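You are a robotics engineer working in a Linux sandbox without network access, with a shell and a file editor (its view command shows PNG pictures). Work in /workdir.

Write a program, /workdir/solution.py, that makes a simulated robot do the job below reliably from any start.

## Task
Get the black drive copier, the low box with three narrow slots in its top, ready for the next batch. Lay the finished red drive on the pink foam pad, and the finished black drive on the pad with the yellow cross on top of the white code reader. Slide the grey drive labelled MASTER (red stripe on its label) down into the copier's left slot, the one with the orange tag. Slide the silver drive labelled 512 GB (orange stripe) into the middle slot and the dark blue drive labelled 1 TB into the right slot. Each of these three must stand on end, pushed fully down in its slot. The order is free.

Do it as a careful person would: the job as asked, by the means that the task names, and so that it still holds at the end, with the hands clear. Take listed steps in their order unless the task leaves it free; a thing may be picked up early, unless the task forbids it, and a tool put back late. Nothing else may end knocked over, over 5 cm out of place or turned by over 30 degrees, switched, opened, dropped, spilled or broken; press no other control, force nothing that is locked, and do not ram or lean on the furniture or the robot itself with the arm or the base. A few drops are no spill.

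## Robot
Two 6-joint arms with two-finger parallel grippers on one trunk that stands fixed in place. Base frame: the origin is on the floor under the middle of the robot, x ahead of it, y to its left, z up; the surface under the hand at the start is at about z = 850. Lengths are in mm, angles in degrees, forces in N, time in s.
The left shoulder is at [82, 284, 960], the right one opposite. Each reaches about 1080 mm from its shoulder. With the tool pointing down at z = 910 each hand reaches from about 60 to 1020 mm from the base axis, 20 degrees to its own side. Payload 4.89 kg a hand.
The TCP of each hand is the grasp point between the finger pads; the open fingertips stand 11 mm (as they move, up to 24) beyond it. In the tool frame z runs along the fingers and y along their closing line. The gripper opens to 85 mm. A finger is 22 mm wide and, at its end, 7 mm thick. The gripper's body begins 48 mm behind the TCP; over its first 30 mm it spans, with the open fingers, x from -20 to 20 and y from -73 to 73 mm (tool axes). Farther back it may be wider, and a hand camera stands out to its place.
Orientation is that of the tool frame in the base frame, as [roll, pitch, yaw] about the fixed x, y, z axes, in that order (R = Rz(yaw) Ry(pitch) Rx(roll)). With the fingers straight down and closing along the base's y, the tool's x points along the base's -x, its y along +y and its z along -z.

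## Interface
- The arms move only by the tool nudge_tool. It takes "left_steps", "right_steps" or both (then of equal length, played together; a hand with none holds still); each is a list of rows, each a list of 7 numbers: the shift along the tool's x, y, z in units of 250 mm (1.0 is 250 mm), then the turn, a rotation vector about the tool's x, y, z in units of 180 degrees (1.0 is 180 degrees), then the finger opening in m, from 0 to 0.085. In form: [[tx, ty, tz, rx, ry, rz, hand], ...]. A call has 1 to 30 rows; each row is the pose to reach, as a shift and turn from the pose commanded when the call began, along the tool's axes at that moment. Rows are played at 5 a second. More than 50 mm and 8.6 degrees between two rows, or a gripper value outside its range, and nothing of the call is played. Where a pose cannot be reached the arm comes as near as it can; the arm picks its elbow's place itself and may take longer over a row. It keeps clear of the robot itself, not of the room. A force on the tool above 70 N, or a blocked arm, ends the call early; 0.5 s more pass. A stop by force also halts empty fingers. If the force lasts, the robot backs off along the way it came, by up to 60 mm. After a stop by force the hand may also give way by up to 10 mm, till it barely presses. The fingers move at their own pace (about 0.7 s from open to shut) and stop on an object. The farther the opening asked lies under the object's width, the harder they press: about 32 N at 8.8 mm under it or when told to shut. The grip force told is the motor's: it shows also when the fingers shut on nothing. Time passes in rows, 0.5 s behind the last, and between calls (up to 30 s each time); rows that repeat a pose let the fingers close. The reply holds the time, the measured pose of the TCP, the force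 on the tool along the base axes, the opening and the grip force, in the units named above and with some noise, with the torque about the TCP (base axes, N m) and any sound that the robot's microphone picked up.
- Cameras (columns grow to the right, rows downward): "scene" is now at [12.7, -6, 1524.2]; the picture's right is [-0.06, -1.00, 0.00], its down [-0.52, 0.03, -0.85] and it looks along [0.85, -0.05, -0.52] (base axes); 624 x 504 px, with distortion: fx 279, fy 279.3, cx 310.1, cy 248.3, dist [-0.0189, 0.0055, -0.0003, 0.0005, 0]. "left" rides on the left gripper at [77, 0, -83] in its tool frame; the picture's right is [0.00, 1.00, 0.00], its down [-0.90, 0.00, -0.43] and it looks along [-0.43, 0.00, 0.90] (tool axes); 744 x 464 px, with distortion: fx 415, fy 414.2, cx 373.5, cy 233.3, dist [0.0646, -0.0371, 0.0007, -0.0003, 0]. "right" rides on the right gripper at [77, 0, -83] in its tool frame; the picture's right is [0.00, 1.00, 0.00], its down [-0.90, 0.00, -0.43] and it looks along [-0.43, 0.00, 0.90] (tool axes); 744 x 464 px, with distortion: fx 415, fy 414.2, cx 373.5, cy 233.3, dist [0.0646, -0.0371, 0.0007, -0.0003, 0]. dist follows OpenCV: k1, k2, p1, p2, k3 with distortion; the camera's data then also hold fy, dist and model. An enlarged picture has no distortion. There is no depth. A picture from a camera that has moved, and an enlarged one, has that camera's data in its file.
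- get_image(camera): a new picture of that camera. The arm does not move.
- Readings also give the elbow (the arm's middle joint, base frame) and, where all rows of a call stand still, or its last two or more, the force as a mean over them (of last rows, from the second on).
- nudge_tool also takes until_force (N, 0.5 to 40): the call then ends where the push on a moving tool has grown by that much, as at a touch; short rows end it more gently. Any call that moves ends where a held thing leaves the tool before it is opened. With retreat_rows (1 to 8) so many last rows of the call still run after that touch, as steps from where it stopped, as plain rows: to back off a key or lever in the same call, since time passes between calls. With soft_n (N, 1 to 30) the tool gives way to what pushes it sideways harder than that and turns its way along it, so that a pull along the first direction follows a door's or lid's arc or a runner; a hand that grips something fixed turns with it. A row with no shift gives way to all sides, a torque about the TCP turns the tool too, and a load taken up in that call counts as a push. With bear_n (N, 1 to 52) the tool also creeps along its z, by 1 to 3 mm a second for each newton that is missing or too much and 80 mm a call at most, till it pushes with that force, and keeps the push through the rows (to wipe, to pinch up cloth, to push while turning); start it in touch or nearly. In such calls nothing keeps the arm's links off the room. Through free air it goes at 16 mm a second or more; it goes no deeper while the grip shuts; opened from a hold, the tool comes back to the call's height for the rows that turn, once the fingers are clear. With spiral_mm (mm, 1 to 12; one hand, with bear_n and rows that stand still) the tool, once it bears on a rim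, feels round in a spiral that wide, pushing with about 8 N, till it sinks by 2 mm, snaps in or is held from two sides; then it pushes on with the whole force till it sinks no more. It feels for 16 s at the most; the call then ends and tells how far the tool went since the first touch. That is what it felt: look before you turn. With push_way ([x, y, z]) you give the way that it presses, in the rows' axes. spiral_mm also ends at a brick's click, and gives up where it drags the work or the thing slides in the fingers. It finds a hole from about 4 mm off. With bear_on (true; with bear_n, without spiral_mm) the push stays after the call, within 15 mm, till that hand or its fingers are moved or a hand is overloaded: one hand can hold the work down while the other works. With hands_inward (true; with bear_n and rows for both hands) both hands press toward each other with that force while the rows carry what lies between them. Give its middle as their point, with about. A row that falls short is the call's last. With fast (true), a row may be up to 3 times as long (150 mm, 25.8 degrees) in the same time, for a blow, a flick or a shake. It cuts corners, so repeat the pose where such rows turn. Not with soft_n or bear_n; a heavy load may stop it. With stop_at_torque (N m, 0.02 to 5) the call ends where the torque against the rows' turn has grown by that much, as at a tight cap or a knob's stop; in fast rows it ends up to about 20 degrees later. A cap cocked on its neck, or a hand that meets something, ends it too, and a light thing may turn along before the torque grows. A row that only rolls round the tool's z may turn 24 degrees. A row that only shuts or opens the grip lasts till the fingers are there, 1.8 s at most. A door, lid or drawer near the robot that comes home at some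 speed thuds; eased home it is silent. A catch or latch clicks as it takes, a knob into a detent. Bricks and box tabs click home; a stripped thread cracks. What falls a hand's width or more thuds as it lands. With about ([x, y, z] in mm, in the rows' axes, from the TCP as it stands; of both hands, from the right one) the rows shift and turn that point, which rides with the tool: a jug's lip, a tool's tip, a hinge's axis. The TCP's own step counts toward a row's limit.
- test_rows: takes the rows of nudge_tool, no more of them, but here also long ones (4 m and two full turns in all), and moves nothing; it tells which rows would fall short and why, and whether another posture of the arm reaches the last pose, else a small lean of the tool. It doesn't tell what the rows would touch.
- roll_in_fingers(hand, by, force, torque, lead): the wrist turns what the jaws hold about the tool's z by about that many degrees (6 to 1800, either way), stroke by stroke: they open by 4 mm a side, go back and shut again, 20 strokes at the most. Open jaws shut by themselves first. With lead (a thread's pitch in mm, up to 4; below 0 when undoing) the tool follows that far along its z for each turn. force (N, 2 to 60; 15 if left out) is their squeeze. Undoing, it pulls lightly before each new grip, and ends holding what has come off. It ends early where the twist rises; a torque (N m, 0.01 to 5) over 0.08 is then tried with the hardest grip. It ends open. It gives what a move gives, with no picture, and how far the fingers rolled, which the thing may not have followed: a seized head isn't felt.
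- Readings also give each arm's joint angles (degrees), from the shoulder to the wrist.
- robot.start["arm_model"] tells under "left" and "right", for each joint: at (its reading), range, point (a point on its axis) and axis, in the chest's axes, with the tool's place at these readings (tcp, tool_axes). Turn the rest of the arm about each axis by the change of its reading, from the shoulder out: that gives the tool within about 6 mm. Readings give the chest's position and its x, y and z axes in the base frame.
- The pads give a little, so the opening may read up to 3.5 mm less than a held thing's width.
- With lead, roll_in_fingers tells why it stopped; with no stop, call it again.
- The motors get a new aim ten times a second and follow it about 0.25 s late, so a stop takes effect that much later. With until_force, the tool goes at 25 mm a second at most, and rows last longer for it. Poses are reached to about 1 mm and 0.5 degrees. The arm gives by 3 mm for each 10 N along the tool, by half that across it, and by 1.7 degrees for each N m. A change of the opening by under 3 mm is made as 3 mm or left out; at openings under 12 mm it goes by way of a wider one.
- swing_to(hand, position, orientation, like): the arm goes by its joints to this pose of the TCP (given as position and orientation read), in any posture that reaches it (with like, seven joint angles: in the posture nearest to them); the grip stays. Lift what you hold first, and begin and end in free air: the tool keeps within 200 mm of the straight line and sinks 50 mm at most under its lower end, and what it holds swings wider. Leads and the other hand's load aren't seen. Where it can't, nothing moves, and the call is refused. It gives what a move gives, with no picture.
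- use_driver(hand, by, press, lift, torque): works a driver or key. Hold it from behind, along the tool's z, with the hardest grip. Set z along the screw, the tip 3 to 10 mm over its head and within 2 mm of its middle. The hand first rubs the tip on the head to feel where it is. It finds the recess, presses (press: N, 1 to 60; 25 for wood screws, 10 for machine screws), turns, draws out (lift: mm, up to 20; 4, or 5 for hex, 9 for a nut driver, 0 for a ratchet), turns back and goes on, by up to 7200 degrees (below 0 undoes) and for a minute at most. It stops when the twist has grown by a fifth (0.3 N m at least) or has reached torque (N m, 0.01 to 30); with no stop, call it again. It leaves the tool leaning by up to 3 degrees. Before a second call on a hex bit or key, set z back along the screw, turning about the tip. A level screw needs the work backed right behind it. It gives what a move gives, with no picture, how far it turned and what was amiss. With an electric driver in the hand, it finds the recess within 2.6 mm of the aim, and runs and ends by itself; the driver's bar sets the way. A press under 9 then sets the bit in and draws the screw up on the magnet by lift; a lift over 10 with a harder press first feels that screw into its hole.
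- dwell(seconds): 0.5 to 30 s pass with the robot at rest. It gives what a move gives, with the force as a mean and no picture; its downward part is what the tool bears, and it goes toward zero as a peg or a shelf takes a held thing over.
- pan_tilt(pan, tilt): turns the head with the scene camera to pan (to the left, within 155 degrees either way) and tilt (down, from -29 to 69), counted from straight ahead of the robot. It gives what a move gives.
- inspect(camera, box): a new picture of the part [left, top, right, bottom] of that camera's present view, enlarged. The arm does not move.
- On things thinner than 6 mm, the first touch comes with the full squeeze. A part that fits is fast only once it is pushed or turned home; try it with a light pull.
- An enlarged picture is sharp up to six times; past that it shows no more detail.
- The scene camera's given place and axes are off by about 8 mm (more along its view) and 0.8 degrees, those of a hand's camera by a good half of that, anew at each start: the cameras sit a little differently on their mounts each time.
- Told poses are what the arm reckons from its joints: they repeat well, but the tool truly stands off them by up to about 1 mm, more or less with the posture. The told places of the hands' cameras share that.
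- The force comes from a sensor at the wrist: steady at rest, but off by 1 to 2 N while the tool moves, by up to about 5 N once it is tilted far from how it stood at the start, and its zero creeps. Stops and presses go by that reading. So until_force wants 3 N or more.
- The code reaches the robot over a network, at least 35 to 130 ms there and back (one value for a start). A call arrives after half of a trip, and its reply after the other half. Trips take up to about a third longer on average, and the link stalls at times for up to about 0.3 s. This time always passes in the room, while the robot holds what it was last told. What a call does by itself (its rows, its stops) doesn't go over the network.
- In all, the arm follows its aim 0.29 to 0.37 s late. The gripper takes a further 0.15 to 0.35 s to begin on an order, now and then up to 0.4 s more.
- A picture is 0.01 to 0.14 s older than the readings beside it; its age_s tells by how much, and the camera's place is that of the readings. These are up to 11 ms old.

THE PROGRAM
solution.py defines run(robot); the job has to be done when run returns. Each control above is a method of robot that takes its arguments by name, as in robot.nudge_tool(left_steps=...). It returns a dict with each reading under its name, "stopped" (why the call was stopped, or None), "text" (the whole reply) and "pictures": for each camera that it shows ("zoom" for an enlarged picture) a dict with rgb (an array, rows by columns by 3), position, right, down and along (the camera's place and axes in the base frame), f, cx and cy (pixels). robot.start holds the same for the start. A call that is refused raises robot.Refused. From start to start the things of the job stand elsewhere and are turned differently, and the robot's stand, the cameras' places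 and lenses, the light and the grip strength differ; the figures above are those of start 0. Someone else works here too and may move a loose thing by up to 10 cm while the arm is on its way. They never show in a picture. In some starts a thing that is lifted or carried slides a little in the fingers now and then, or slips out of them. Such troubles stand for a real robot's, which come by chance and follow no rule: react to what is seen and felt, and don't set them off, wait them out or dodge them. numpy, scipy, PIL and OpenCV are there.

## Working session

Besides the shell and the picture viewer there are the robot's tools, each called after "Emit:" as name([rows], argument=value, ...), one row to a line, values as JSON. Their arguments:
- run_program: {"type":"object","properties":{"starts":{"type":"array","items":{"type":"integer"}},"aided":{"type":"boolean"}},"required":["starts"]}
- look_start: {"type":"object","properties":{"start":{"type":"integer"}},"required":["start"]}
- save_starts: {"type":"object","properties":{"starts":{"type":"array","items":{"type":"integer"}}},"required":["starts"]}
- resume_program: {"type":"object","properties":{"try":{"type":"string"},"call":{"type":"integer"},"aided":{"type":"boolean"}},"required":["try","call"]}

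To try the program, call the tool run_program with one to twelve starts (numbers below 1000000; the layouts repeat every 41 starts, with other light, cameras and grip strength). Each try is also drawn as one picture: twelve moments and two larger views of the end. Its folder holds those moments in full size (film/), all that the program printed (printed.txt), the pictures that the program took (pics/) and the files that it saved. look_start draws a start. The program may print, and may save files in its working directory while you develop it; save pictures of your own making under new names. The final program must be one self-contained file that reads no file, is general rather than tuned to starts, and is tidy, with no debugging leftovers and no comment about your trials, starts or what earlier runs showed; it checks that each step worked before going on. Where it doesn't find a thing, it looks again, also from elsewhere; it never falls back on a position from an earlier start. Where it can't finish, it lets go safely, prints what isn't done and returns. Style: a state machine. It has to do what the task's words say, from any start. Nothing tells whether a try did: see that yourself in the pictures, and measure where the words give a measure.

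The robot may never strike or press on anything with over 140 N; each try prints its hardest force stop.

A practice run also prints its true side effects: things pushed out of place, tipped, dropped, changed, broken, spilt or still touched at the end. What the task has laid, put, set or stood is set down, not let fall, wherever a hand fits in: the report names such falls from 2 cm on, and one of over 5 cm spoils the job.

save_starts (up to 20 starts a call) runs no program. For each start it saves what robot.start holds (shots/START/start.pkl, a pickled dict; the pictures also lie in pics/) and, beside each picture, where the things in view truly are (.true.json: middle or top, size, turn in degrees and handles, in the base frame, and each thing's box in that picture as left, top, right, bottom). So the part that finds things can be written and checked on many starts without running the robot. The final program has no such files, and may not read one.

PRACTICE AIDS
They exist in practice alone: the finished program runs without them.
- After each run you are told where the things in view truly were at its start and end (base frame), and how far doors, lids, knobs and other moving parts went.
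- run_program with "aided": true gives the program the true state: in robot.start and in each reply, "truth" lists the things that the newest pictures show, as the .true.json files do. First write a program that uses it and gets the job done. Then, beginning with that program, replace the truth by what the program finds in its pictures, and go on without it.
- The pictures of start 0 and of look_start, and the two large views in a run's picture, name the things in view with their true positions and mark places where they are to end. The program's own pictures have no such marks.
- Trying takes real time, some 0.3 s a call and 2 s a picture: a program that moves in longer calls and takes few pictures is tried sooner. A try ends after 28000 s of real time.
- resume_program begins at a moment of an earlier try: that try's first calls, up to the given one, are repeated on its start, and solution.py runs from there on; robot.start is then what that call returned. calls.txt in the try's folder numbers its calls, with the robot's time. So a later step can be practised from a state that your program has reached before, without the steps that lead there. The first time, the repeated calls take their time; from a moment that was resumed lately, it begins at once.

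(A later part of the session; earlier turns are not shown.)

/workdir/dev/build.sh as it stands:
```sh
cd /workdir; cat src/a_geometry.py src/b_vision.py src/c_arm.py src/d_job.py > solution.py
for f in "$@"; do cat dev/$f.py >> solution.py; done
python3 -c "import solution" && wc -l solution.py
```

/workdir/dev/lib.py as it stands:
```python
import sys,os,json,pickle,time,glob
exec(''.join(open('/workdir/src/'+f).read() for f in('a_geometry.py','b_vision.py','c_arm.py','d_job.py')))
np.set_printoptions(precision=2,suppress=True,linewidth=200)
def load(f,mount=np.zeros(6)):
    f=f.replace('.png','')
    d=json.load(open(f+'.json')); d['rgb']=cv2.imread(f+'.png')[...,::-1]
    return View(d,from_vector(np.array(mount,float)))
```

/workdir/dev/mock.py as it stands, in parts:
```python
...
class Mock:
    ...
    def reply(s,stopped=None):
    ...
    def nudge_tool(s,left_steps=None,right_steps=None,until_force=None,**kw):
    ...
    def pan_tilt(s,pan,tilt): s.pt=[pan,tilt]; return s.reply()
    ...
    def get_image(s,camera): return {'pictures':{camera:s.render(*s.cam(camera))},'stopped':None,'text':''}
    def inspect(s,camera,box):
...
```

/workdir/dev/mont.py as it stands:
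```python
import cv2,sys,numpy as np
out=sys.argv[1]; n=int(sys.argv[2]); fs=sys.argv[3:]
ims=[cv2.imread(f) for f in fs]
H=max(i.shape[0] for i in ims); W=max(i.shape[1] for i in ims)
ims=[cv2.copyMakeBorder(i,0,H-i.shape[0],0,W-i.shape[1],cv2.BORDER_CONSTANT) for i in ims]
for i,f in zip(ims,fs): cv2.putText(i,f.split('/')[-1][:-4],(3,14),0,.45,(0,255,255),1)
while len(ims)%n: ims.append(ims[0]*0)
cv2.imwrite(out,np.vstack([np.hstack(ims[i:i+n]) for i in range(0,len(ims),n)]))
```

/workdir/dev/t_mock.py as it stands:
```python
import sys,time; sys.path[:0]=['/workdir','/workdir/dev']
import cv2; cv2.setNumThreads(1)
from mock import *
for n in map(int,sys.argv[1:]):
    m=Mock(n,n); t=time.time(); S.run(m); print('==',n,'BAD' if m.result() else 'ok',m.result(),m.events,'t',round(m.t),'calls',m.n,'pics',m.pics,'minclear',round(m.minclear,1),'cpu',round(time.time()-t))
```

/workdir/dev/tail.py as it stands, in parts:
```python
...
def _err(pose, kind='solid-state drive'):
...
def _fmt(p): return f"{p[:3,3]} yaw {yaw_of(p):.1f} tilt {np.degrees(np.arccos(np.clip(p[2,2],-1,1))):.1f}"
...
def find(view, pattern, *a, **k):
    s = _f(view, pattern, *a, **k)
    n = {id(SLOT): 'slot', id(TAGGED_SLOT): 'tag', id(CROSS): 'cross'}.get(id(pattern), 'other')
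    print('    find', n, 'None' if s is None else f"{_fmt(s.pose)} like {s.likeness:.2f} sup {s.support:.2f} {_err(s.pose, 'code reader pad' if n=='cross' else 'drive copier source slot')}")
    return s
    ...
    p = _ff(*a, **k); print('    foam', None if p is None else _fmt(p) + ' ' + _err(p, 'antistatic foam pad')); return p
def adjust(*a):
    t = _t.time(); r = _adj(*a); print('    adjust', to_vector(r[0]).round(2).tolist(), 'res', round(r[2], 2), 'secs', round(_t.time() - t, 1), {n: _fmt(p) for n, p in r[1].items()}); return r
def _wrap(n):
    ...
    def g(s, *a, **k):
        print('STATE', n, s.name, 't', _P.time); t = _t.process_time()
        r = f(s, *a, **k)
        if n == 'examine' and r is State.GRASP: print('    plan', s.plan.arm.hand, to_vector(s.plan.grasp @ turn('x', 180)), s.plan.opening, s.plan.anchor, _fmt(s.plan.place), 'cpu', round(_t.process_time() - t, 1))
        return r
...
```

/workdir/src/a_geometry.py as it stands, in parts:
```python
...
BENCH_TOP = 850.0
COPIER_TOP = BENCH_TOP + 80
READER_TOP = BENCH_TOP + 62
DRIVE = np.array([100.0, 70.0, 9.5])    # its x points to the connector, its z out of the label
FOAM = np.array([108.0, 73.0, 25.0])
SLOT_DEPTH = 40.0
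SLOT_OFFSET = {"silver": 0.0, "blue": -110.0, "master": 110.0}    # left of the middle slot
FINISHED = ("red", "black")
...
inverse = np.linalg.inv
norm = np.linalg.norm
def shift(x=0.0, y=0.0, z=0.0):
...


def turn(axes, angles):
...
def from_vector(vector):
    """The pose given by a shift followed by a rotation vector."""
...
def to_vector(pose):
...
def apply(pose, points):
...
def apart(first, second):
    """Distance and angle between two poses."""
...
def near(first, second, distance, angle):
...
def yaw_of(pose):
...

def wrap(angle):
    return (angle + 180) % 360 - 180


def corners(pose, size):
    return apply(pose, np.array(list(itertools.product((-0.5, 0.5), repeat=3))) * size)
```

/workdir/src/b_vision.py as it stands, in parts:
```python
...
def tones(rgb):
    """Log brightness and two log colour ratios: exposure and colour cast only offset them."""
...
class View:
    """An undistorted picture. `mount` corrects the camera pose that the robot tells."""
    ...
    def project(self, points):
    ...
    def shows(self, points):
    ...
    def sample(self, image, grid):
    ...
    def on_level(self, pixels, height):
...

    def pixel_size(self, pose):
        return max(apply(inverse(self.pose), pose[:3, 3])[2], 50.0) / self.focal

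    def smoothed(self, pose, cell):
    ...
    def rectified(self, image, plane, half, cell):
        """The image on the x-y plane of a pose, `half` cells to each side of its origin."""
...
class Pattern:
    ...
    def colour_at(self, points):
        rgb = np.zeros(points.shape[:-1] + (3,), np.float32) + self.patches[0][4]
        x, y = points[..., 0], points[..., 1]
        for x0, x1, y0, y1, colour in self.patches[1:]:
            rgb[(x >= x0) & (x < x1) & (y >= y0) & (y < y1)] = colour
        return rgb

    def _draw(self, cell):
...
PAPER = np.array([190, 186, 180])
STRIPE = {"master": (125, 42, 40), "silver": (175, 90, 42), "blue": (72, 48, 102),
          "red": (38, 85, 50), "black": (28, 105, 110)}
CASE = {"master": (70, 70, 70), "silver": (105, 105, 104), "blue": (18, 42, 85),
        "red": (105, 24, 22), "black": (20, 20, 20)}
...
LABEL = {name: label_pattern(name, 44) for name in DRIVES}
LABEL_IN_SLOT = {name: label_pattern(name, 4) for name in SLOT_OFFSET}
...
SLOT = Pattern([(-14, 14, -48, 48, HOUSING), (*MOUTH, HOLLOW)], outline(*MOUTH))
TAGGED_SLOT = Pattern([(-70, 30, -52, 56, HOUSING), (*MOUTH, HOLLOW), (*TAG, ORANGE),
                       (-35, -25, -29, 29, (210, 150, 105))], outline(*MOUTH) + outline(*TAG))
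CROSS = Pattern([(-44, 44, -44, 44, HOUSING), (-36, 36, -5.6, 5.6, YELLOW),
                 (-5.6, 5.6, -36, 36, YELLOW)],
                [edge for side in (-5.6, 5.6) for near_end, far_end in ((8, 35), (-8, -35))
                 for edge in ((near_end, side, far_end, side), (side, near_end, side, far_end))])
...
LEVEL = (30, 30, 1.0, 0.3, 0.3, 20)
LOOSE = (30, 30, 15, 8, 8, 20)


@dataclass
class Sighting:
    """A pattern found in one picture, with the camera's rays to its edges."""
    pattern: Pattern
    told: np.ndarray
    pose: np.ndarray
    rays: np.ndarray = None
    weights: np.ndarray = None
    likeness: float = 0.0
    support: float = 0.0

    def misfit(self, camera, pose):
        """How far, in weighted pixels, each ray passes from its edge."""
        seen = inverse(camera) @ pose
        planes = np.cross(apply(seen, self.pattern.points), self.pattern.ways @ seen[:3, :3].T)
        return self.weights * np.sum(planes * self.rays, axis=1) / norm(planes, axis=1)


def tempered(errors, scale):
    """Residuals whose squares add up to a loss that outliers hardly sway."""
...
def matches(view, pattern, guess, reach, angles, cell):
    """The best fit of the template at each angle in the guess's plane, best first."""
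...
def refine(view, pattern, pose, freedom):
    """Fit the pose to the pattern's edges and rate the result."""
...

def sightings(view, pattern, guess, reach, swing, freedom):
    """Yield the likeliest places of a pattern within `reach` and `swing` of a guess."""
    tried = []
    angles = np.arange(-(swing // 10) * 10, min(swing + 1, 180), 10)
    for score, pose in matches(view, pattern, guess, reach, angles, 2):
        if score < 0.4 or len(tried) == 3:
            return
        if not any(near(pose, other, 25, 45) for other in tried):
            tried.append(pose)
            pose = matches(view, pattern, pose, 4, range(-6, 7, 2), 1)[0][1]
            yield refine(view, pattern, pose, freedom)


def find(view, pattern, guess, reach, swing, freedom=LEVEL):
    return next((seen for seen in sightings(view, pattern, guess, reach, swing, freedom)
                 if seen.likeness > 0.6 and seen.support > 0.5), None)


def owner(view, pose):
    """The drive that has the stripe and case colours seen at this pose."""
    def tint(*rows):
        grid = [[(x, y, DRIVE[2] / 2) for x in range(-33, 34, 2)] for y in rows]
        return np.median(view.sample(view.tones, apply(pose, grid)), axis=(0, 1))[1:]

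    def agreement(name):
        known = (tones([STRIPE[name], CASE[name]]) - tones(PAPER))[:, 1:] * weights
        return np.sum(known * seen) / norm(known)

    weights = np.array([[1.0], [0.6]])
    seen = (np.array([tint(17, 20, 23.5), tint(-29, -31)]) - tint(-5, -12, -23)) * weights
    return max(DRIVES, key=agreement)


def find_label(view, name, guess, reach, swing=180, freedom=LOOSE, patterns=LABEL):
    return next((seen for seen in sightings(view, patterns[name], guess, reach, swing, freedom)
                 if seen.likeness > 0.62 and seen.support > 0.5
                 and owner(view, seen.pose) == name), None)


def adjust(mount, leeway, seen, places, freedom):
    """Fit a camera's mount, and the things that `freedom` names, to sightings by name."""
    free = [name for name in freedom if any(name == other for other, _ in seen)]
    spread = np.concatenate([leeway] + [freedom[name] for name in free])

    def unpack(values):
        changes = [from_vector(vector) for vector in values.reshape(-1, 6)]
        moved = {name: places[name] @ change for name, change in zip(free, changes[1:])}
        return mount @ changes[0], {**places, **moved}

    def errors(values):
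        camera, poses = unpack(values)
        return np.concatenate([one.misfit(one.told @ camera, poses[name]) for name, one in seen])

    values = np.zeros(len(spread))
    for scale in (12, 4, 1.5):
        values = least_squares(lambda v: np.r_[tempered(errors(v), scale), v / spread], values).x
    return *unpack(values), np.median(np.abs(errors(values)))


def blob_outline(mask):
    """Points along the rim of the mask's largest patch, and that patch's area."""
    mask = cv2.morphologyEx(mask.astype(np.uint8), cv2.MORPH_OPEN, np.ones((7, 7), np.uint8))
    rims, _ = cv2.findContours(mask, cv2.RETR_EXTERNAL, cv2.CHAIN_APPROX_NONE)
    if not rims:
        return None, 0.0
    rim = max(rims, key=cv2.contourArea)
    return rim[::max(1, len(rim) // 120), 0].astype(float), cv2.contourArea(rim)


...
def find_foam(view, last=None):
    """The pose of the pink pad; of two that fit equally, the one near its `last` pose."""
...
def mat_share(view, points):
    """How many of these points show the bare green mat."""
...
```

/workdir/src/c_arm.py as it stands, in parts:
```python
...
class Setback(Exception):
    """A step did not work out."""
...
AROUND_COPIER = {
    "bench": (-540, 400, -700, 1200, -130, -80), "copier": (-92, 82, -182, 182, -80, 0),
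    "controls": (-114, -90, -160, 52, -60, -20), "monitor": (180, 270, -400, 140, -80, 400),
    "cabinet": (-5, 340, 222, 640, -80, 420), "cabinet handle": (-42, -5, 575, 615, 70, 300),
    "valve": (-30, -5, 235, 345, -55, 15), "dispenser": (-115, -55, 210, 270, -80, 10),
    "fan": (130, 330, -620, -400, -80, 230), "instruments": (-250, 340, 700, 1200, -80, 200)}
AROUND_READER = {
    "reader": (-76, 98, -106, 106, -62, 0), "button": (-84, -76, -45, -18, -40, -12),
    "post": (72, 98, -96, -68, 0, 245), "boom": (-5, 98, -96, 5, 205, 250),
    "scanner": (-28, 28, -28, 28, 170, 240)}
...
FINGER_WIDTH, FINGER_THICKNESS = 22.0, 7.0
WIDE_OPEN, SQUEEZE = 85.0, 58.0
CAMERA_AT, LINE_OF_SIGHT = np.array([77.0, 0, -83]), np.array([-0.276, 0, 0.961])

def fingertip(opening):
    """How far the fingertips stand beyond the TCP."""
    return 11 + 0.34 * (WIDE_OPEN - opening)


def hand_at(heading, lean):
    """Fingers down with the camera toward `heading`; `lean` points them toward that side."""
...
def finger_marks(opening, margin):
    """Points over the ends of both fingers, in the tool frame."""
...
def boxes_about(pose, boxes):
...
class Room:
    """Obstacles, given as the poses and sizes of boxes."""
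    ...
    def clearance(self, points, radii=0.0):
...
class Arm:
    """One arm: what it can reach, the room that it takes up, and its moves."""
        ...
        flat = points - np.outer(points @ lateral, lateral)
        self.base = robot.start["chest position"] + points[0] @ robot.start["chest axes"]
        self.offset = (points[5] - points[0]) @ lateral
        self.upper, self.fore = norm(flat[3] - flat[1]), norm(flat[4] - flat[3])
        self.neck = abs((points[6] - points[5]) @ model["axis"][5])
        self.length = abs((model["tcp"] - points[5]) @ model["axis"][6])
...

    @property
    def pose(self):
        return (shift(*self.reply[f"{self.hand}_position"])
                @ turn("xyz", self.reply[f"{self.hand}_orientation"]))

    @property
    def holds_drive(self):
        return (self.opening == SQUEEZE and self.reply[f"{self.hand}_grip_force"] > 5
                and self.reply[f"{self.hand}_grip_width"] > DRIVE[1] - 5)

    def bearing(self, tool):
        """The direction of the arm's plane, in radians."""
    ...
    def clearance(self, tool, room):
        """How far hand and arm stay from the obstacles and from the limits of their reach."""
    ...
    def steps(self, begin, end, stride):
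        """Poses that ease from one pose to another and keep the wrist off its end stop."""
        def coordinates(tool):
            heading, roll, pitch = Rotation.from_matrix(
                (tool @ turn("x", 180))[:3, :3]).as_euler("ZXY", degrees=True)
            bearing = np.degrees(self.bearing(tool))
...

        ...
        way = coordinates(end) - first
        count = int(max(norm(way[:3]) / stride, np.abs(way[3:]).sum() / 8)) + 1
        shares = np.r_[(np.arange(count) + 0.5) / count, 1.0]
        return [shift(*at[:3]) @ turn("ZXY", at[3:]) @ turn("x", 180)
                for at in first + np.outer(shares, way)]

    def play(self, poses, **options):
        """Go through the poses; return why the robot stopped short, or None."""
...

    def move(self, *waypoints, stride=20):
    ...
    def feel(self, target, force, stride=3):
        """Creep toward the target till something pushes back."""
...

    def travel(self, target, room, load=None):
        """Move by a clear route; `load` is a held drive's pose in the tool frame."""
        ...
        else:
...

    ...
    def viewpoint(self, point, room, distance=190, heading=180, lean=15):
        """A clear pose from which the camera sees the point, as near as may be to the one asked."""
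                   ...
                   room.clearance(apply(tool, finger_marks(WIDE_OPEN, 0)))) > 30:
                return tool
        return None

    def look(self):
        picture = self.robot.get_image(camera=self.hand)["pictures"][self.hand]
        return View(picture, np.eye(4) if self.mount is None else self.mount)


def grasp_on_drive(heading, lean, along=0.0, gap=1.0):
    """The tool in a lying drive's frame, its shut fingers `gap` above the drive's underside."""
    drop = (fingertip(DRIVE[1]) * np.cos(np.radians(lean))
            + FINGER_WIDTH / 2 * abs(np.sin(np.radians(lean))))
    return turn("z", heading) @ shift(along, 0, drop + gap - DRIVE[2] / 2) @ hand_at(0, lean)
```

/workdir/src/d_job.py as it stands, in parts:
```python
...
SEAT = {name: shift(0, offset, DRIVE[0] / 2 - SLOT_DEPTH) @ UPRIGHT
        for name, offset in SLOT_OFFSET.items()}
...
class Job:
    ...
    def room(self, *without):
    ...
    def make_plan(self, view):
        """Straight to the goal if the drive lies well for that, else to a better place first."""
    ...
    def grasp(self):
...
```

Emit:
resume_program(try="007_start0", call=164)

```text
start 0: the program ran to its end; ended at 276 s after 12 calls; force stops 0; side effects: none; picture: runs/012_start0/film.png
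truly, at the start (base frame, mm): solid-state drive middle [863.0, 73.0, 935.0], turned -90.0 degrees; antistatic foam pad middle [668.0, -30.0, 863.0]; solid-state drive middle [863.0, -37.0, 935.0], turned -90.0 degrees; code reader pad top [685.0, -341.0, 912.0], turned -90.0 degrees; solid-state drive middle [611.0, 315.0, 855.0], turned 135.0 degrees; solid-state drive middle [669.0, 195.0, 855.0], turned -1.0 degrees; solid-state drive middle [627.0, 83.0, 855.0], turned 151.0 degrees; cleanroom wiper middle [677.0, 459.0, 853.0], its own corners [[621.0, 510.0, 851.0], [619.0, 505.0, 851.0], [624.0, 503.0, 852.0], [631.0, 507.0, 854.0]], 30% lying open; solvent dispenser middle [780.0, 314.0, 894.0], turned -90.0 degrees; desiccator door middle [880.0, 496.0, 1114.0], turned to 0.0 degrees (shut 0.0, open 105.0); desiccator nitrogen valve middle [847.0, 365.0, 900.0], turned to -0.0 degrees (shut 0.0, open 90.0); memory card middle [642.0, 575.0, 852.0], turned -80.0 degrees; antistatic brush middle [801.0, 470.0, 857.0], turned -87.0 degrees; flash drive middle [697.0, 564.0, 855.0], turned -98.0 degrees; desiccator power switch middle [883.0, 467.0, 896.0], turned to 7.0 degrees (shut -7.0, open 7.0); drive copier mode dial middle [760.0, 107.0, 891.0], turned to -60.0 degrees (shut -60.0, open 60.0)
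truly, at the end (base frame, mm): solid-state drive middle [670.0, -30.0, 880.0], turned 2.0 degrees; antistatic foam pad middle [668.0, -31.0, 863.0]; solid-state drive middle [692.0, -321.0, 917.0], turned -90.0 degrees; code reader pad top [685.0, -341.0, 912.0], turned -90.0 degrees; solid-state drive middle [863.0, 73.0, 940.0], turned 3.0 degrees; solid-state drive middle [862.0, -36.0, 940.0], turned 0.0 degrees; code reader scan button middle [609.0, -372.0, 886.0], slid to -0.0 (shut 0.0, open 2.0); pen middle [692.0, -136.0, 855.0], turned -4.0 degrees; drive copier power switch middle [764.0, -72.0, 885.0], turned to 7.0 degrees (shut -7.0, open 7.0); drive copier stop button middle [767.0, 1.0, 896.0], slid to -0.0 (shut 0.0, open 2.0); test bench cards drawer middle [472.0, -159.0, 667.0], slid to 0.0 (shut 0.0, open 380.0); ioniser fan middle [1075.0, -458.0, 1035.0], turned to -0.0 degrees (shut 0.0, open 360.0); drive copier mode dial middle [760.0, 107.0, 891.0], turned to -60.0 degrees (shut -60.0, open 60.0)
truly, parts that move: desiccator door turns from 0 (shut) to 105 (open) degrees: 0 at the start, 0 to 0 on the way, 0 at the end; desiccator nitrogen valve turns from 0 (shut) to 90 (open) degrees: -0 at the start, -0 to -0 on the way, -0 at the end; desiccator power switch turns from -7 (shut) to 7 (open) degrees: 7 at the start, 7 to 7 on the way, 7 at the end; drive copier mode dial turns from -60 (shut) to 60 (open) degrees: -60 at the start, -60 to -60 on the way, -60 at the end; drive copier stop button slides from 0 (shut) to 2 (open) mm: -0 at the start, -0 to -0 on the way, -0 at the end; drive copier power switch turns from -7 (shut) to 7 (open) degrees: 7 at the start, 7 to 7 on the way, 7 at the end; code reader scan button slides from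 0 (shut) to 2 (open) mm: -0 at the start, -0 to -0 on the way, -0 at the end; test bench cards drawer slides from 0 (shut) to 380 (open) mm: 0 at the start, 0 to 0 on the way, 0 at the end
above [865.3, 182.5, 1040.0] [-179.8, -0.1, 180.0] [0.1, 0.1, 0.7] 0.0 
touch [866.4, 183.3, 995.5] [-179.8, 0.0, 180.0] [0.3, 0.2, 0.7] 0.0 
press [866.4, 183.4, 979.2] [179.7, 0.0, -180.0] [-0.1, 0.0, 0.7] 0.0 
None
black [691.7, -330.1, 960.1] [179.5, 35.0, 89.8] [-0.3, 0.0, 0.7] 0.0 
touch [691.6, -329.9, 947.0] [179.9, 35.0, 89.7] [-1.0, 0.3, 1.6] 0.0 stopped in row 8 (left hand): the force on the tool changed 
drag [691.9, -311.0, 946.9] [179.6, 35.5, 89.5] [0.4, -2.9, 8.5] 0.0
```

```bash
cd /workdir && cat > dev/exp4.py <<'E'

def run(robot):
    np.set_printoptions(precision=1, suppress=True, linewidth=200)
    arm = Arm(robot, 'left'); arm.opening = 0
    def say(t): r=arm.reply; print(t, r['left_position'], r['left_orientation'], r['left_contact_force'], r['left_grip_width'], (r['stopped'] or '')[:30])
    for (x,y),lean,op in (((540,181),0,0),((627,83),-30,40),((611,315),-30,0)):
        arm.opening=op
        T = shift(x, y, 905) @ hand_at(180, lean)
        arm.move(shift(z=60)@T, T)
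        arm.feel(shift(z=-40) @ T, 4); say('touch')
        P=arm.pose
        arm.play([shift(-d,0,-4)@P for d in (0,0,5,10,15,20,25,30,35,40)]); say('drag')
        arm.move(shift(z=60)@arm.pose)
E
cat src/a_geometry.py src/b_vision.py src/c_arm.py dev/exp4.py > solution.py; tail -1 runs/011_start0/calls.txt
```

```text
97 165.6 s inspect
```

Emit:
resume_program(try="011_start0", call=97)

```text
start 0: the program ran to its end; ended at 202 s after 13 calls; force stops 0; side effects: none; picture: runs/013_start0/film.png
truly, at the start (base frame, mm): solid-state drive middle [863.0, 73.0, 935.0], turned -90.0 degrees; antistatic foam pad middle [668.0, -30.0, 863.0]; solid-state drive middle [863.0, -37.0, 935.0], turned -90.0 degrees; code reader pad top [685.0, -341.0, 912.0], turned -90.0 degrees; solid-state drive middle [611.0, 315.0, 855.0], turned 135.0 degrees; solid-state drive middle [669.0, 195.0, 855.0], turned -1.0 degrees; solid-state drive middle [627.0, 83.0, 855.0], turned 151.0 degrees; cleanroom wiper middle [677.0, 459.0, 853.0], its own corners [[621.0, 510.0, 851.0], [619.0, 505.0, 851.0], [624.0, 503.0, 852.0], [631.0, 507.0, 854.0]], 30% lying open; solvent dispenser middle [780.0, 314.0, 894.0], turned -90.0 degrees; desiccator door middle [880.0, 496.0, 1114.0], turned to 0.0 degrees (shut 0.0, open 105.0); desiccator nitrogen valve middle [847.0, 365.0, 900.0], turned to -0.0 degrees (shut 0.0, open 90.0); memory card middle [642.0, 575.0, 852.0], turned -80.0 degrees; antistatic brush middle [801.0, 470.0, 857.0], turned -87.0 degrees; flash drive middle [697.0, 564.0, 855.0], turned -98.0 degrees; desiccator power switch middle [883.0, 467.0, 896.0], turned to 7.0 degrees (shut -7.0, open 7.0); drive copier mode dial middle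 [760.0, 107.0, 891.0], turned to -60.0 degrees (shut -60.0, open 60.0)
truly, at the end (base frame, mm): solid-state drive middle [670.0, -30.0, 880.0], turned 2.0 degrees; antistatic foam pad middle [668.0, -31.0, 863.0]; solid-state drive middle [692.0, -341.0, 917.0], turned -90.0 degrees; code reader pad top [685.0, -341.0, 912.0], turned -90.0 degrees; solid-state drive middle [572.0, 315.0, 855.0], turned 124.0 degrees; drive copier source slot top [864.0, 183.0, 890.0], turned -90.0 degrees; solid-state drive middle [502.0, 180.0, 855.0], turned 0.0 degrees; drive copier middle slot top [863.0, 73.0, 890.0], turned -90.0 degrees; solid-state drive middle [588.0, 82.0, 855.0], turned 151.0 degrees; drive copier right slot top [863.0, -37.0, 890.0], turned -90.0 degrees; cleanroom wiper middle [677.0, 459.0, 853.0], its own corners [[621.0, 510.0, 851.0], [619.0, 505.0, 851.0], [624.0, 503.0, 852.0], [631.0, 507.0, 854.0]], 30% lying open; solvent dispenser middle [780.0, 314.0, 894.0], turned -90.0 degrees; desiccator nitrogen valve middle [847.0, 365.0, 900.0], turned to -0.0 degrees (shut 0.0, open 90.0); antistatic brush middle [801.0, 470.0, 857.0], turned -87.0 degrees; drive copier mode dial middle [760.0, 107.0, 891.0], turned to -60.0 degrees (shut -60.0, open 60.0); drive copier start button middle [767.0, 43.0, 896.0], slid to -0.0 (shut 0.0, open 2.0)
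truly, parts that move: desiccator door turns from 0 (shut) to 105 (open) degrees: 0 at the start, 0 to 0 on the way, 0 at the end; desiccator nitrogen valve turns from 0 (shut) to 90 (open) degrees: -0 at the start, -0 to -0 on the way, -0 at the end; desiccator power switch turns from -7 (shut) to 7 (open) degrees: 7 at the start, 7 to 7 on the way, 7 at the end; drive copier mode dial turns from -60 (shut) to 60 (open) degrees: -60 at the start, -60 to -60 on the way, -60 at the end; drive copier stop button slides from 0 (shut) to 2 (open) mm: -0 at the start, -0 to -0 on the way, -0 at the end; drive copier power switch turns from -7 (shut) to 7 (open) degrees: 7 at the start, 7 to 7 on the way, 7 at the end; code reader scan button slides from 0 (shut) to 2 (open) mm: -0 at the start, -0 to -0 on the way, -0 at the end; drive copier start button slides from 0 (shut) to 2 (open) mm: -0 at the start, -0 to -0 on the way, -0 at the end
touch [540.3, 181.4, 883.2] [-180.0, 0.2, -179.8] [-0.1, 0.3, 1.2] 0.0 stopped in row 11 (left hand):
drag [501.7, 181.4, 883.2] [-179.9, 0.1, 179.8] [4.2, 0.2, 9.8] 0.0 
touch [627.5, 83.4, 884.2] [179.9, 30.3, -179.8] [-0.6, 2.2, 2.5] 40.0 stopped in row 10 (left hand):
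drag [588.9, 83.0, 884.2] [-180.0, 30.3, -179.8] [2.9, 1.8, 8.0] 40.0 
touch [611.9, 315.1, 885.4] [-179.9, 29.9, -179.8] [-0.6, 1.1, 0.7] 0.0 stopped in row 10 (left hand):
drag [572.8, 314.9, 885.4] [-179.9, 30.4, -179.9] [2.7, 2.0, 10.5] 0.0
```

```bash
cd /workdir && ls runs/012_start0 runs/012_start0/film; sed -n 158,168p runs/012_start0/calls.txt; python3 dev/mont.py view/a.png 2 $(ls runs/012_start0/pics/*.png | tail -2) $(ls runs/012_start0/film/*.png | sed -n '1p;12p')
```

```text
runs/012_start0:
calls.txt
film
film.png
pics
printed.txt
solution.py

runs/012_start0/film:
00_236s.png
01_236s.png
02_250s.png
03_250s.png
04_250s.png
05_250s.png
06_267s.png
07_267s.png
08_267s.png
09_267s.png
10_276s.png
11_276s.png
158 237.7 s nudge_tool
159 237.8 s get_image
160 239.1 s nudge_tool
161 241.8 s nudge_tool
162 243.0 s nudge_tool
163 244.3 s nudge_tool
164 245.7 s nudge_tool
165 249.9 s nudge_tool
166 254.0 s nudge_tool
167 256.2 s nudge_tool
168 258.2 s nudge_tool
```

View /workdir/view/a.png

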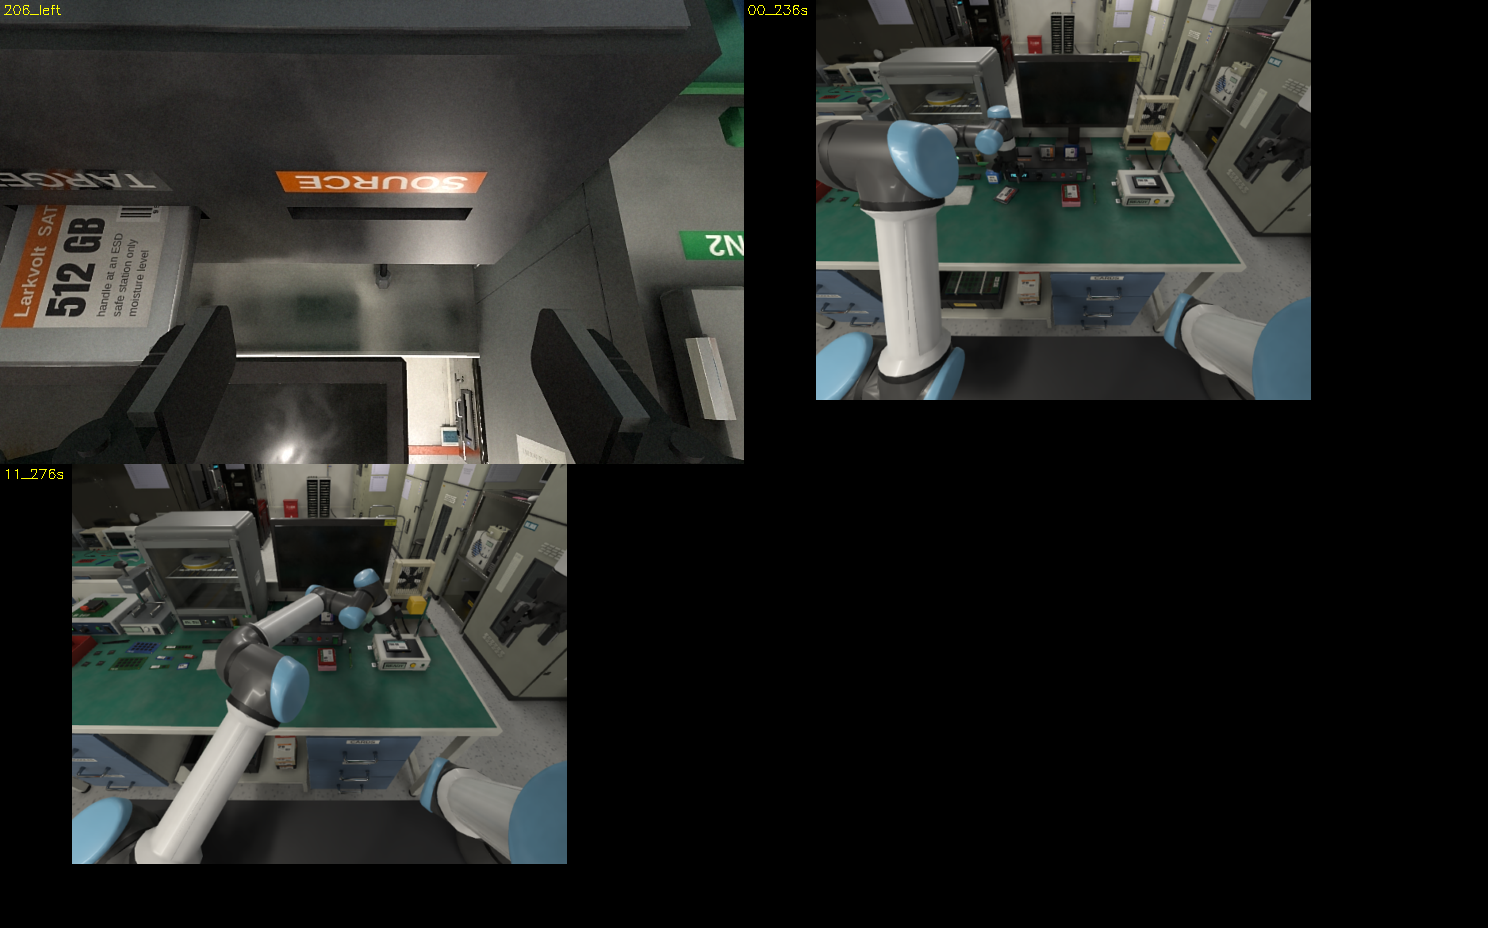

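```bash
cd /workdir && cat > dev/t_reach.py <<'E'
exec(open('/workdir/dev/lib.py').read())
class R: start=pickle.load(open('/workdir/shots/0/start.pkl','rb'))
L=[]
for n in range(28):
    th=json.load(open(f'/workdir/shots/{n}/pics/000_scene.true.json'))['things']
    T=sorted([t for t in th if t['name']=='solid-state drive' and t['centre'][2]>900],key=lambda t:t['centre'][1])
    if len(T)==2: L.append((*T[1]['centre'][:2],T[1]['yaw']+90))
print(sorted(L,key=lambda l:l[1]))
for x in (770,820,870,890):
  for y,yaw in ((-70,-8),(-30,-7),(-30,0),(70,0),(150,3),(230,7)):
    j=Job(R); j.arms=j.arms[:1]
    B=shift(x,y,930)@turn('z',yaw)
    j.poses=dict(copier=B,reader=B@shift(-168,-415,-18),foam=B@shift(-195,-105,-67.5),black=B@shift(0,-110,4.75)@turn('z',-90),red=B@shift(0,0,4.75)@turn('z',-90))
    out=[]
    for j.name in FINISHED:
        p=j.make_plan(None)
        out.append(None if p is None else (p.anchor,round(yaw_of(p.place)),round(j.arm.clearance(j.poses[p.anchor]@p.place@p.grasp,j.room(j.name))),round(np.degrees(np.arcsin(p.grasp[2,0])))))
    out+= [round(j.arm.clearance(B@SEAT[n]@grasp_on_drive(0,45,-20),j.room('red','black'))) for n in SEAT]
    out+= [[round(j.arm.clearance(B@shift(0,v,h)@hand_at(180,l),j.room('red','black'))) for l in (0,-15) for h in (84,130)] for v in (110,-110)]
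    print(x,y,yaw,out)
E
python3 dev/t_reach.py
```

```text
[(780.0, -26.0, -7.0), (834.0, -17.0, -5.0), (813.0, -1.0, -4.0), (807.0, -1.0, -5.0), (810.0, 1.0, -4.0), (833.0, 15.0, -6.0), (834.0, 16.0, -5.0), (803.0, 17.0, -3.0), (857.0, 25.0, -2.0), (803.0, 42.0, -3.0), (855.0, 44.0, -6.0), (828.0, 61.0, -5.0), (800.0, 72.0, -2.0), (863.0, 73.0, 0.0), (840.0, 83.0, -2.0), (786.0, 86.0, 2.0), (803.0, 86.0, -3.0), (802.0, 103.0, -1.0), (802.0, 116.0, 0.0), (823.0, 116.0, 3.0), (826.0, 131.0, 4.0), (809.0, 132.0, 5.0), (792.0, 143.0, 6.0), (782.0, 154.0, 6.0), (802.0, 166.0, 5.0), (817.0, 178.0, 5.0), (844.0, 202.0, 6.0), (783.0, 213.0, 6.0)]
770 -70 -8 [('foam', 0, 40, 0), ('reader', -90, 26, -40), 39, 39, 39, [22, 22, 39, 39], [-71, -96, 16, -9]]
770 -30 -7 [('foam', 0, 40, 0), ('reader', -90, 26, -40), 39, 39, 39, [27, 27, 39, 39], [-37, -63, 51, 26]]
770 -30 0 [('foam', 0, 40, 0), ('copier', 90, 26, 20), 39, 39, 39, [5, 5, 39, 39], [-52, -78, 29, 4]]
770 70 0 [('foam', 0, 40, 0), ('reader', -90, 26, -40), 39, 39, 39, [27, 27, 39, 39], [30, 3, 104, 90]]
770 150 3 [('foam', 0, 39, 0), ('reader', -90, 26, -40), 39, 39, 39, [37, 37, 39, 39], [80, 52, 104, 131]]
770 230 7 [('foam', 0, 35, 0), ('reader', -90, 26, -40), 39, 39, 39, [39, 39, 39, 39], [105, 89, 104, 135]]
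820 -70 -8 [('foam', 0, 40, 20), ('reader', -80, 26, -40), 39, 39, 39, [5, -22, 39, 39], [-126, -150, -38, -61]]
820 -30 -7 [('foam', 0, 40, 20), ('reader', -90, 26, -40), 39, 39, 39, [30, 4, 39, 39], [-93, -118, -4, -28]]
820 -30 0 [('foam', 0, 36, -35), ('copier', 90, 24, 20), 39, 39, 39, [8, 8, 39, 39], [-109, -134, -26, -50]]
820 70 0 [('foam', 0, 40, 0), ('reader', -90, 26, -40), 39, 39, 39, [29, 29, 39, 39], [-30, -56, 58, 33]]
820 150 3 [('foam', 0, 36, 0), ('reader', -90, 26, -40), 39, 39, 39, [37, 37, 39, 39], [18, -9, 104, 81]]
820 230 7 [('foam', 0, 32, 0), ('reader', -90, 26, -40), 39, 39, 39, [39, 39, 39, 39], [54, 26, 104, 118]]
870 -70 -8 [None, None, 39, 39, 39, [-59, -85, 39, 14], [-182, -206, -93, -116]]
870 -30 -7 [('foam', 0, 34, -40), None, 39, 39, 39, [-34, -60, 39, 39], [-151, -175, -61, -84]]
870 -30 0 [('foam', 0, 36, -35), None, 39, 39, 39, [-16, -42, 39, 39], [-167, -191, -83, -106]]
870 70 0 [('foam', 0, 40, 20), ('reader', -90, 26, -40), 39, 39, 39, [30, 4, 39, 39], [-91, -116, -2, -26]]
870 150 3 [('foam', 0, 32, 0), ('reader', -90, 26, -40), 39, 39, 39, [38, 38, 39, 39], [-46, -72, 45, 20]]
870 230 7 [('foam', 0, 30, 0), ('reader', -90, 26, -40), 39, 39, 39, [39, 39, 39, 39], [-12, -39, 79, 54]]
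890 -70 -8 [None, None, 39, 39, 39, [-85, -110, 13, -11], [-205, -228, -116, -138]]
890 -30 -7 [None, None, 39, 39, 39, [-60, -86, 39, 14], [-174, -198, -84, -107]]
890 -30 0 [('foam', 0, 36, -35), None, 39, 39, 39, [-42, -68, 39, 28], [-191, -214, -106, -129]]
890 70 0 [('foam', 0, 38, 20), ('reader', -90, 26, -40), 39, 39, 39, [5, -22, 39, 39], [-116, -141, -27, -50]]
890 150 3 [('foam', 0, 34, 20), ('reader', -90, 26, -40), 39, 39, 39, [38, 11, 39, 39], [-72, -97, 19, -5]]
890 230 7 [('foam', 0, 29, 0), ('reader', -90, 26, -40), 39, 39, 39, [39, 38, 39, 39], [-39, -65, 53, 28]]
```

```bash
cd /workdir && cp -r src src_v1 && python3 - <<'E'
import re
p='src/b_vision.py'; s=open(p).read()
s=s.replace('''LOOSE = (30, 30, 15, 8, 8, 20)
''','''LOOSE = (30, 30, 15, 8, 8, 20)
FREE = (60, 60, 60, 20, 20, 20)
''')
a=s.index('def sightings('); b=s.index('def adjust(')
s=s[:a]+'''def sightings(view, pattern, guess, reach, swing, freedom):
    """Yield the likely places of a pattern within `reach` and `swing` of a guess."""
    if view.facing(guess) < 0.05:
        return
    tried = []
    angles = np.arange(-(swing // 10) * 10, min(swing + 1, 180), 10)
    for score, pose in matches(view, pattern, guess, reach, angles, 2):
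        if score < 0.4 or len(tried) == 3:
            return
        if not any(near(pose, other, 25, 45) for other in tried):
            tried.append(pose)
            pose = matches(view, pattern, pose, 4, range(-6, 7, 2), 1)[0][1]
            seen = refine(view, pattern, pose, freedom)
            if min(seen.likeness, seen.support) > 0.5 and seen.merit > 1.2:
                yield seen


def find(view, pattern, guess, reach, swing, freedom=LEVEL):
    return next(sightings(view, pattern, guess, reach, swing, freedom), None)


def owner(view, pose):
    """The drive that has the stripe and case colours seen at this pose."""
    def tint(*rows):
        grid = [[(x, y, DRIVE[2] / 2) for x in range(-33, 4, 2)] for y in rows]
        return np.median(view.sample(view.tones, apply(pose, grid)), axis=(0, 1))[1:]

    def agreement(name):
        known = (tones([STRIPE[name], CASE[name]]) - tones(PAPER))[:, 1:] * weights
        return np.sum(known * seen) / (norm(known) * norm(seen) + 1e-6)

    weights = np.array([[1.0], [0.6]])
    seen = (np.array([tint(17, 20, 23.5), tint(-29, -31)]) - tint(-5, -12, -23)) * weights
    best = max(DRIVES, key=agreement)
    return best if agreement(best) > 0.85 else None


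def find_label(view, name, guess, reach, swing=180, freedom=LOOSE, patterns=LABEL):
    return next((seen for seen in sightings(view, patterns[name], guess, reach, swing, freedom)
                 if owner(view, seen.pose) == name), None)


def find_tilted_label(view, name, point, reach):
    """A label within `reach` of a point, whichever way it faces."""
    planes = [shift(*point) @ turn("ZY", [heading, tilt])
              for tilt, step in ((0, 360), (20, 60), (42, 30), (66, 24), (90, 20))
              for heading in range(0, 360, step)]
    fits = [matches(view, LABEL[name], plane, reach, range(0, 360, 10), 2)[0]
            for plane in planes if view.facing(plane) > 0.25]
    found = [find_label(view, name, pose, 6, 0, FREE)
             for _, pose in sorted(fits, key=lambda fit: -fit[0])[:8]]
    return max(filter(None, found), key=lambda seen: seen.merit, default=None)


def find_back(view, name, point, reach):
    """The pose of a level drive that lies on its label: a plain face within four edges."""
    cell = 2.5
    half_length, half_width = (DRIVE[:2] / 2 / cell).astype(int)
    border = half_length + 2
    half = int(reach / cell) + border
    face = shift(*point) @ shift(z=DRIVE[2] / 2)
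    image = view.smoothed(face, cell)
    fits = []
    for angle in range(-90, 90, 3):
        patch = view.rectified(image, face @ turn("z", angle), (half, half), cell)
        along, across = (np.minimum(norm(np.gradient(patch, axis=axis), axis=2) / 0.08, 1)
                         for axis in (1, 0))
        ends = cv2.blur(along, (1, 2 * half_width - 3))
        sides = cv2.blur(across, (2 * half_length - 3, 1))
        rims = [np.roll(edge, sign * offset, axis) for sign in (1, -1)
                for edge, offset, axis in ((ends, half_length, 1), (sides, half_width, 0))]
        inner = 2 * half_length - 5, 2 * half_width - 5
        off_colour = norm((cv2.blur(patch, inner) - tones(CASE[name]))[..., 1:], axis=2)
        scores = ((np.min(rims, axis=0) + np.mean(rims, axis=0)) / 2
                  - cv2.blur(np.maximum(along, across), inner) - np.maximum(off_colour - 0.25, 0))
        _, score, _, spot = cv2.minMaxLoc(scores[border:-border, border:-border])
        fits.append((score, turn("z", angle) @ shift(*(np.array(spot) + border - half) * cell)))
    score, pose = max(fits, key=lambda fit: fit[0])
    return shift(*point) @ pose @ FLIPPED if score > 0.35 else None


'''+s[b:]
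s=s.replace('''    support: float = 0.0

''','''    support: float = 0.0

    @property
    def merit(self):
        return self.likeness + self.support

''')
s=s.replace('''    def pixel_size(self, pose):''','''    def facing(self, pose):
        """The cosine of the angle between a pose's z axis and the way to the camera."""
        camera = apply(inverse(pose), self.pose[:3, 3])
        return camera[2] / norm(camera)

    def pixel_size(self, pose):''')
s=s.rstrip('\n')+'''


class Head:
    """The scene camera."""

    def __init__(self, robot):
        self.robot = robot
        self.mount = np.eye(4)
        self.overview = robot.start["pictures"]["scene"]

    def turn_to(self, pan, tilt):
        self.robot.pan_tilt(pan=pan, tilt=tilt)
        self.overview = self.robot.get_image(camera="scene")["pictures"]["scene"]

    def look(self, point, size):
        """A picture enlarged to a box of this size about the point."""
        whole = View(self.overview, self.mount)
        pixels, frame = whole.project(corners(shift(*point), size)), np.array(whole.size)
        half = frame / 2 * np.clip(np.max(np.ptp(pixels, axis=0) / frame), 1 / 6, 1)
        middle = np.clip((pixels.min(axis=0) + pixels.max(axis=0)) / 2, half, frame - half)
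        box = np.r_[middle - half, middle + half].round().astype(int).tolist()
        return View(self.robot.inspect(camera="scene", box=box)["pictures"]["zoom"], self.mount)


'''
open(p,'w').write(s)

p='src/a_geometry.py'; s=open(p).read()
s=s.rstrip('\n')+'''


def tilt_of(pose):
    return np.degrees(np.arccos(np.clip(pose[2, 2], -1, 1)))


def levelled(pose, height):
    return shift(*pose[:2, 3], height) @ turn("z", yaw_of(pose))


FLIPPED = turn("x", 180)
UPRIGHT = turn("ZY", [180, 90])    # a drive with its connector down and its label to the robot


'''
s=s.replace('''def wrap(angle):
    return (angle + 180) % 360 - 180


''','')
open(p,'w').write(s)

p='src/c_arm.py'; s=open(p).read()
s=s.replace('WIDE_OPEN, SQUEEZE = 85.0, 58.0','WIDE_OPEN, RELEASE, SQUEEZE, SHUT = 85.0, 80.0, 58.0, 0.0')
s=s.replace('return 11 + 0.34 * (WIDE_OPEN - opening)','return np.interp(opening, (SHUT, 40, 70, WIDE_OPEN), (23.7, 22.2, 16, 11))')
s=s.replace('''        return (self.opening == SQUEEZE and self.reply[f"{self.hand}_grip_force"] > 5
                and self.reply[f"{self.hand}_grip_width"] > DRIVE[1] - 5)
''','''        return self.opening == SQUEEZE and self.width > SQUEEZE + 2
''')
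s=s.replace('''    @property
    def holds_drive(self):''','''    @property
    def width(self):
        return self.reply[f"{self.hand}_grip_width"]

    @property
    def holds_drive(self):''')
s=s.replace('(tool @ turn("x", 180))','(tool @ FLIPPED)').replace('at[3:]) @ turn("x", 180)','at[3:]) @ FLIPPED')
a=s.index('    def play('); b=s.index('    def travel(')
s=s[:a]+'''    def play(self, poses, origin, **options):
        """Go through the poses from the one last commanded; return why it ended early, if so."""
        holding = self.holds_drive
        rows = [(to_vector(inverse(origin) @ pose) / np.repeat([250, 180], 3)).tolist()
                + [self.opening / 1000] for pose in poses]
        self.reply = self.robot.nudge_tool(**{f"{self.hand}_steps": rows}, **options)
        if holding and not self.holds_drive:
            raise Setback("the drive left the fingers")
        return self.reply["stopped"]

    def move(self, *waypoints, stride=20):
        legs = itertools.pairwise([self.pose, *waypoints])
        poses = [pose for leg in legs for pose in self.steps(*leg, stride)]
        for part in np.array_split(poses, (len(poses) - 1) // MOST_ROWS + 1):
            stopped = self.play(part, self.pose)
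            if stopped:
                raise Setback(stopped)

    def feel(self, target, force, stride=3):
        """Creep toward the target till something pushes back, and leave no push on it."""
        stride = max(stride, apart(self.pose, target)[0] / (MOST_ROWS - 2))
        touched = self.play(self.steps(self.pose, target, stride), self.pose, until_force=force)
        if not touched and not near(self.pose, target, 2, 2):
            self.play([self.pose], target)
        return bool(touched)

    def grip(self, opening):
        self.opening = opening
        self.play([self.pose], self.pose)

    def withdraw(self):
        """Go from the pose of the start back toward the trunk, then aside."""
        back = self.rest.copy()
        back[:2, 3] = back[0, 3] + 40, self.pose[1, 3]
        self.move(back, self.rest, stride=40)

    def back_off(self, room):
        """Draw the fingers away from what they were at."""
        along, upward = self.pose @ shift(z=-45), shift(z=40) @ self.pose
        is_free = self.clearance(along, room) > min(self.clearance(upward, room), 10)
        self.move(along if is_free else upward)

'''+s[b:]
s=s.replace('''CAMERA_AT, LINE''','''MOST_ROWS = 30
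CAMERA_AT, LINE''')
s=s.replace('''    def look(self):
        picture''','''    def fingertips_on(self, point, room, depth=0.0):
        """The most upright clear pose with the lowest edge of the shut fingers on the point."""
        for heading, lean in itertools.product((180, 135, 225, 90, 270), (0, -15, -30, -40)):
            edge = shift(-np.sign(lean) * FINGER_WIDTH / 2, 0, fingertip(SHUT))
            tool = shift(*point) @ hand_at(heading, lean) @ inverse(edge)
            if min(self.clearance(shift(z=up) @ tool, room) for up in (-depth, 20)) > 8:
                return tool
        raise Setback("the fingertips cannot be brought there")

    def look(self):
        picture''')
s=s.replace('''                return tool
        return None
''','''                return tool
        raise Setback("the camera cannot be brought there")
''')
s=s.replace('''def grasp_on_drive(heading, lean, along=0.0, gap=1.0):
    """The tool in a lying drive's frame, its shut fingers `gap` above the drive's underside."""''','''def grasp_on_drive(heading, lean, along):
    """The tool in a lying drive's frame, the gripping fingers just above its underside."""''').replace('drop + gap - DRIVE','drop + 0.4 - DRIVE')
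s=s.replace("np.abs(way[3:]).sum() / 8))","np.abs(way[3:]).sum() / 7.5))")
open(p,'w').write(s)
E
cat > src/d_job.py <<'E'
# ---------------------------------------------------------------- the bench

SEAT = {name: shift(0, offset, DRIVE[0] / 2 - SLOT_DEPTH) @ UPRIGHT
        for name, offset in SLOT_OFFSET.items()}
LEFT_SLOT = shift(y=SLOT_OFFSET["master"])
HOME = {"red": "foam", "black": "reader", **dict.fromkeys(SEAT, "copier")}
ON_PAD = {"red": shift(0, 0, (FOAM[2] + DRIVE[2]) / 2), "black": shift(-5, 0, DRIVE[2] / 2)}
PAD_LIMITS = {"red": (62, 45), "black": (58, 74)}
TOPS = BENCH_TOP, COPIER_TOP, READER_TOP


class Bench(dict):
    """The poses of the things, by name, as they were last seen."""

    def room(self, *without):
        boxes = boxes_about(self["copier"], AROUND_COPIER)
        boxes += boxes_about(self["reader"], AROUND_READER)
        sizes = {"foam": FOAM, **dict.fromkeys(DRIVES, DRIVE)}
        return Room(boxes + [(pose, sizes[name]) for name, pose in self.items()
                             if name in sizes and name not in without])

    def depth(self, name):
        """How deep a drive stands in its own slot; 0 if it is elsewhere."""
        if name not in SEAT:
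            return 0.0
        pose = inverse(self["copier"] @ shift(y=SLOT_OFFSET[name])) @ self[name]
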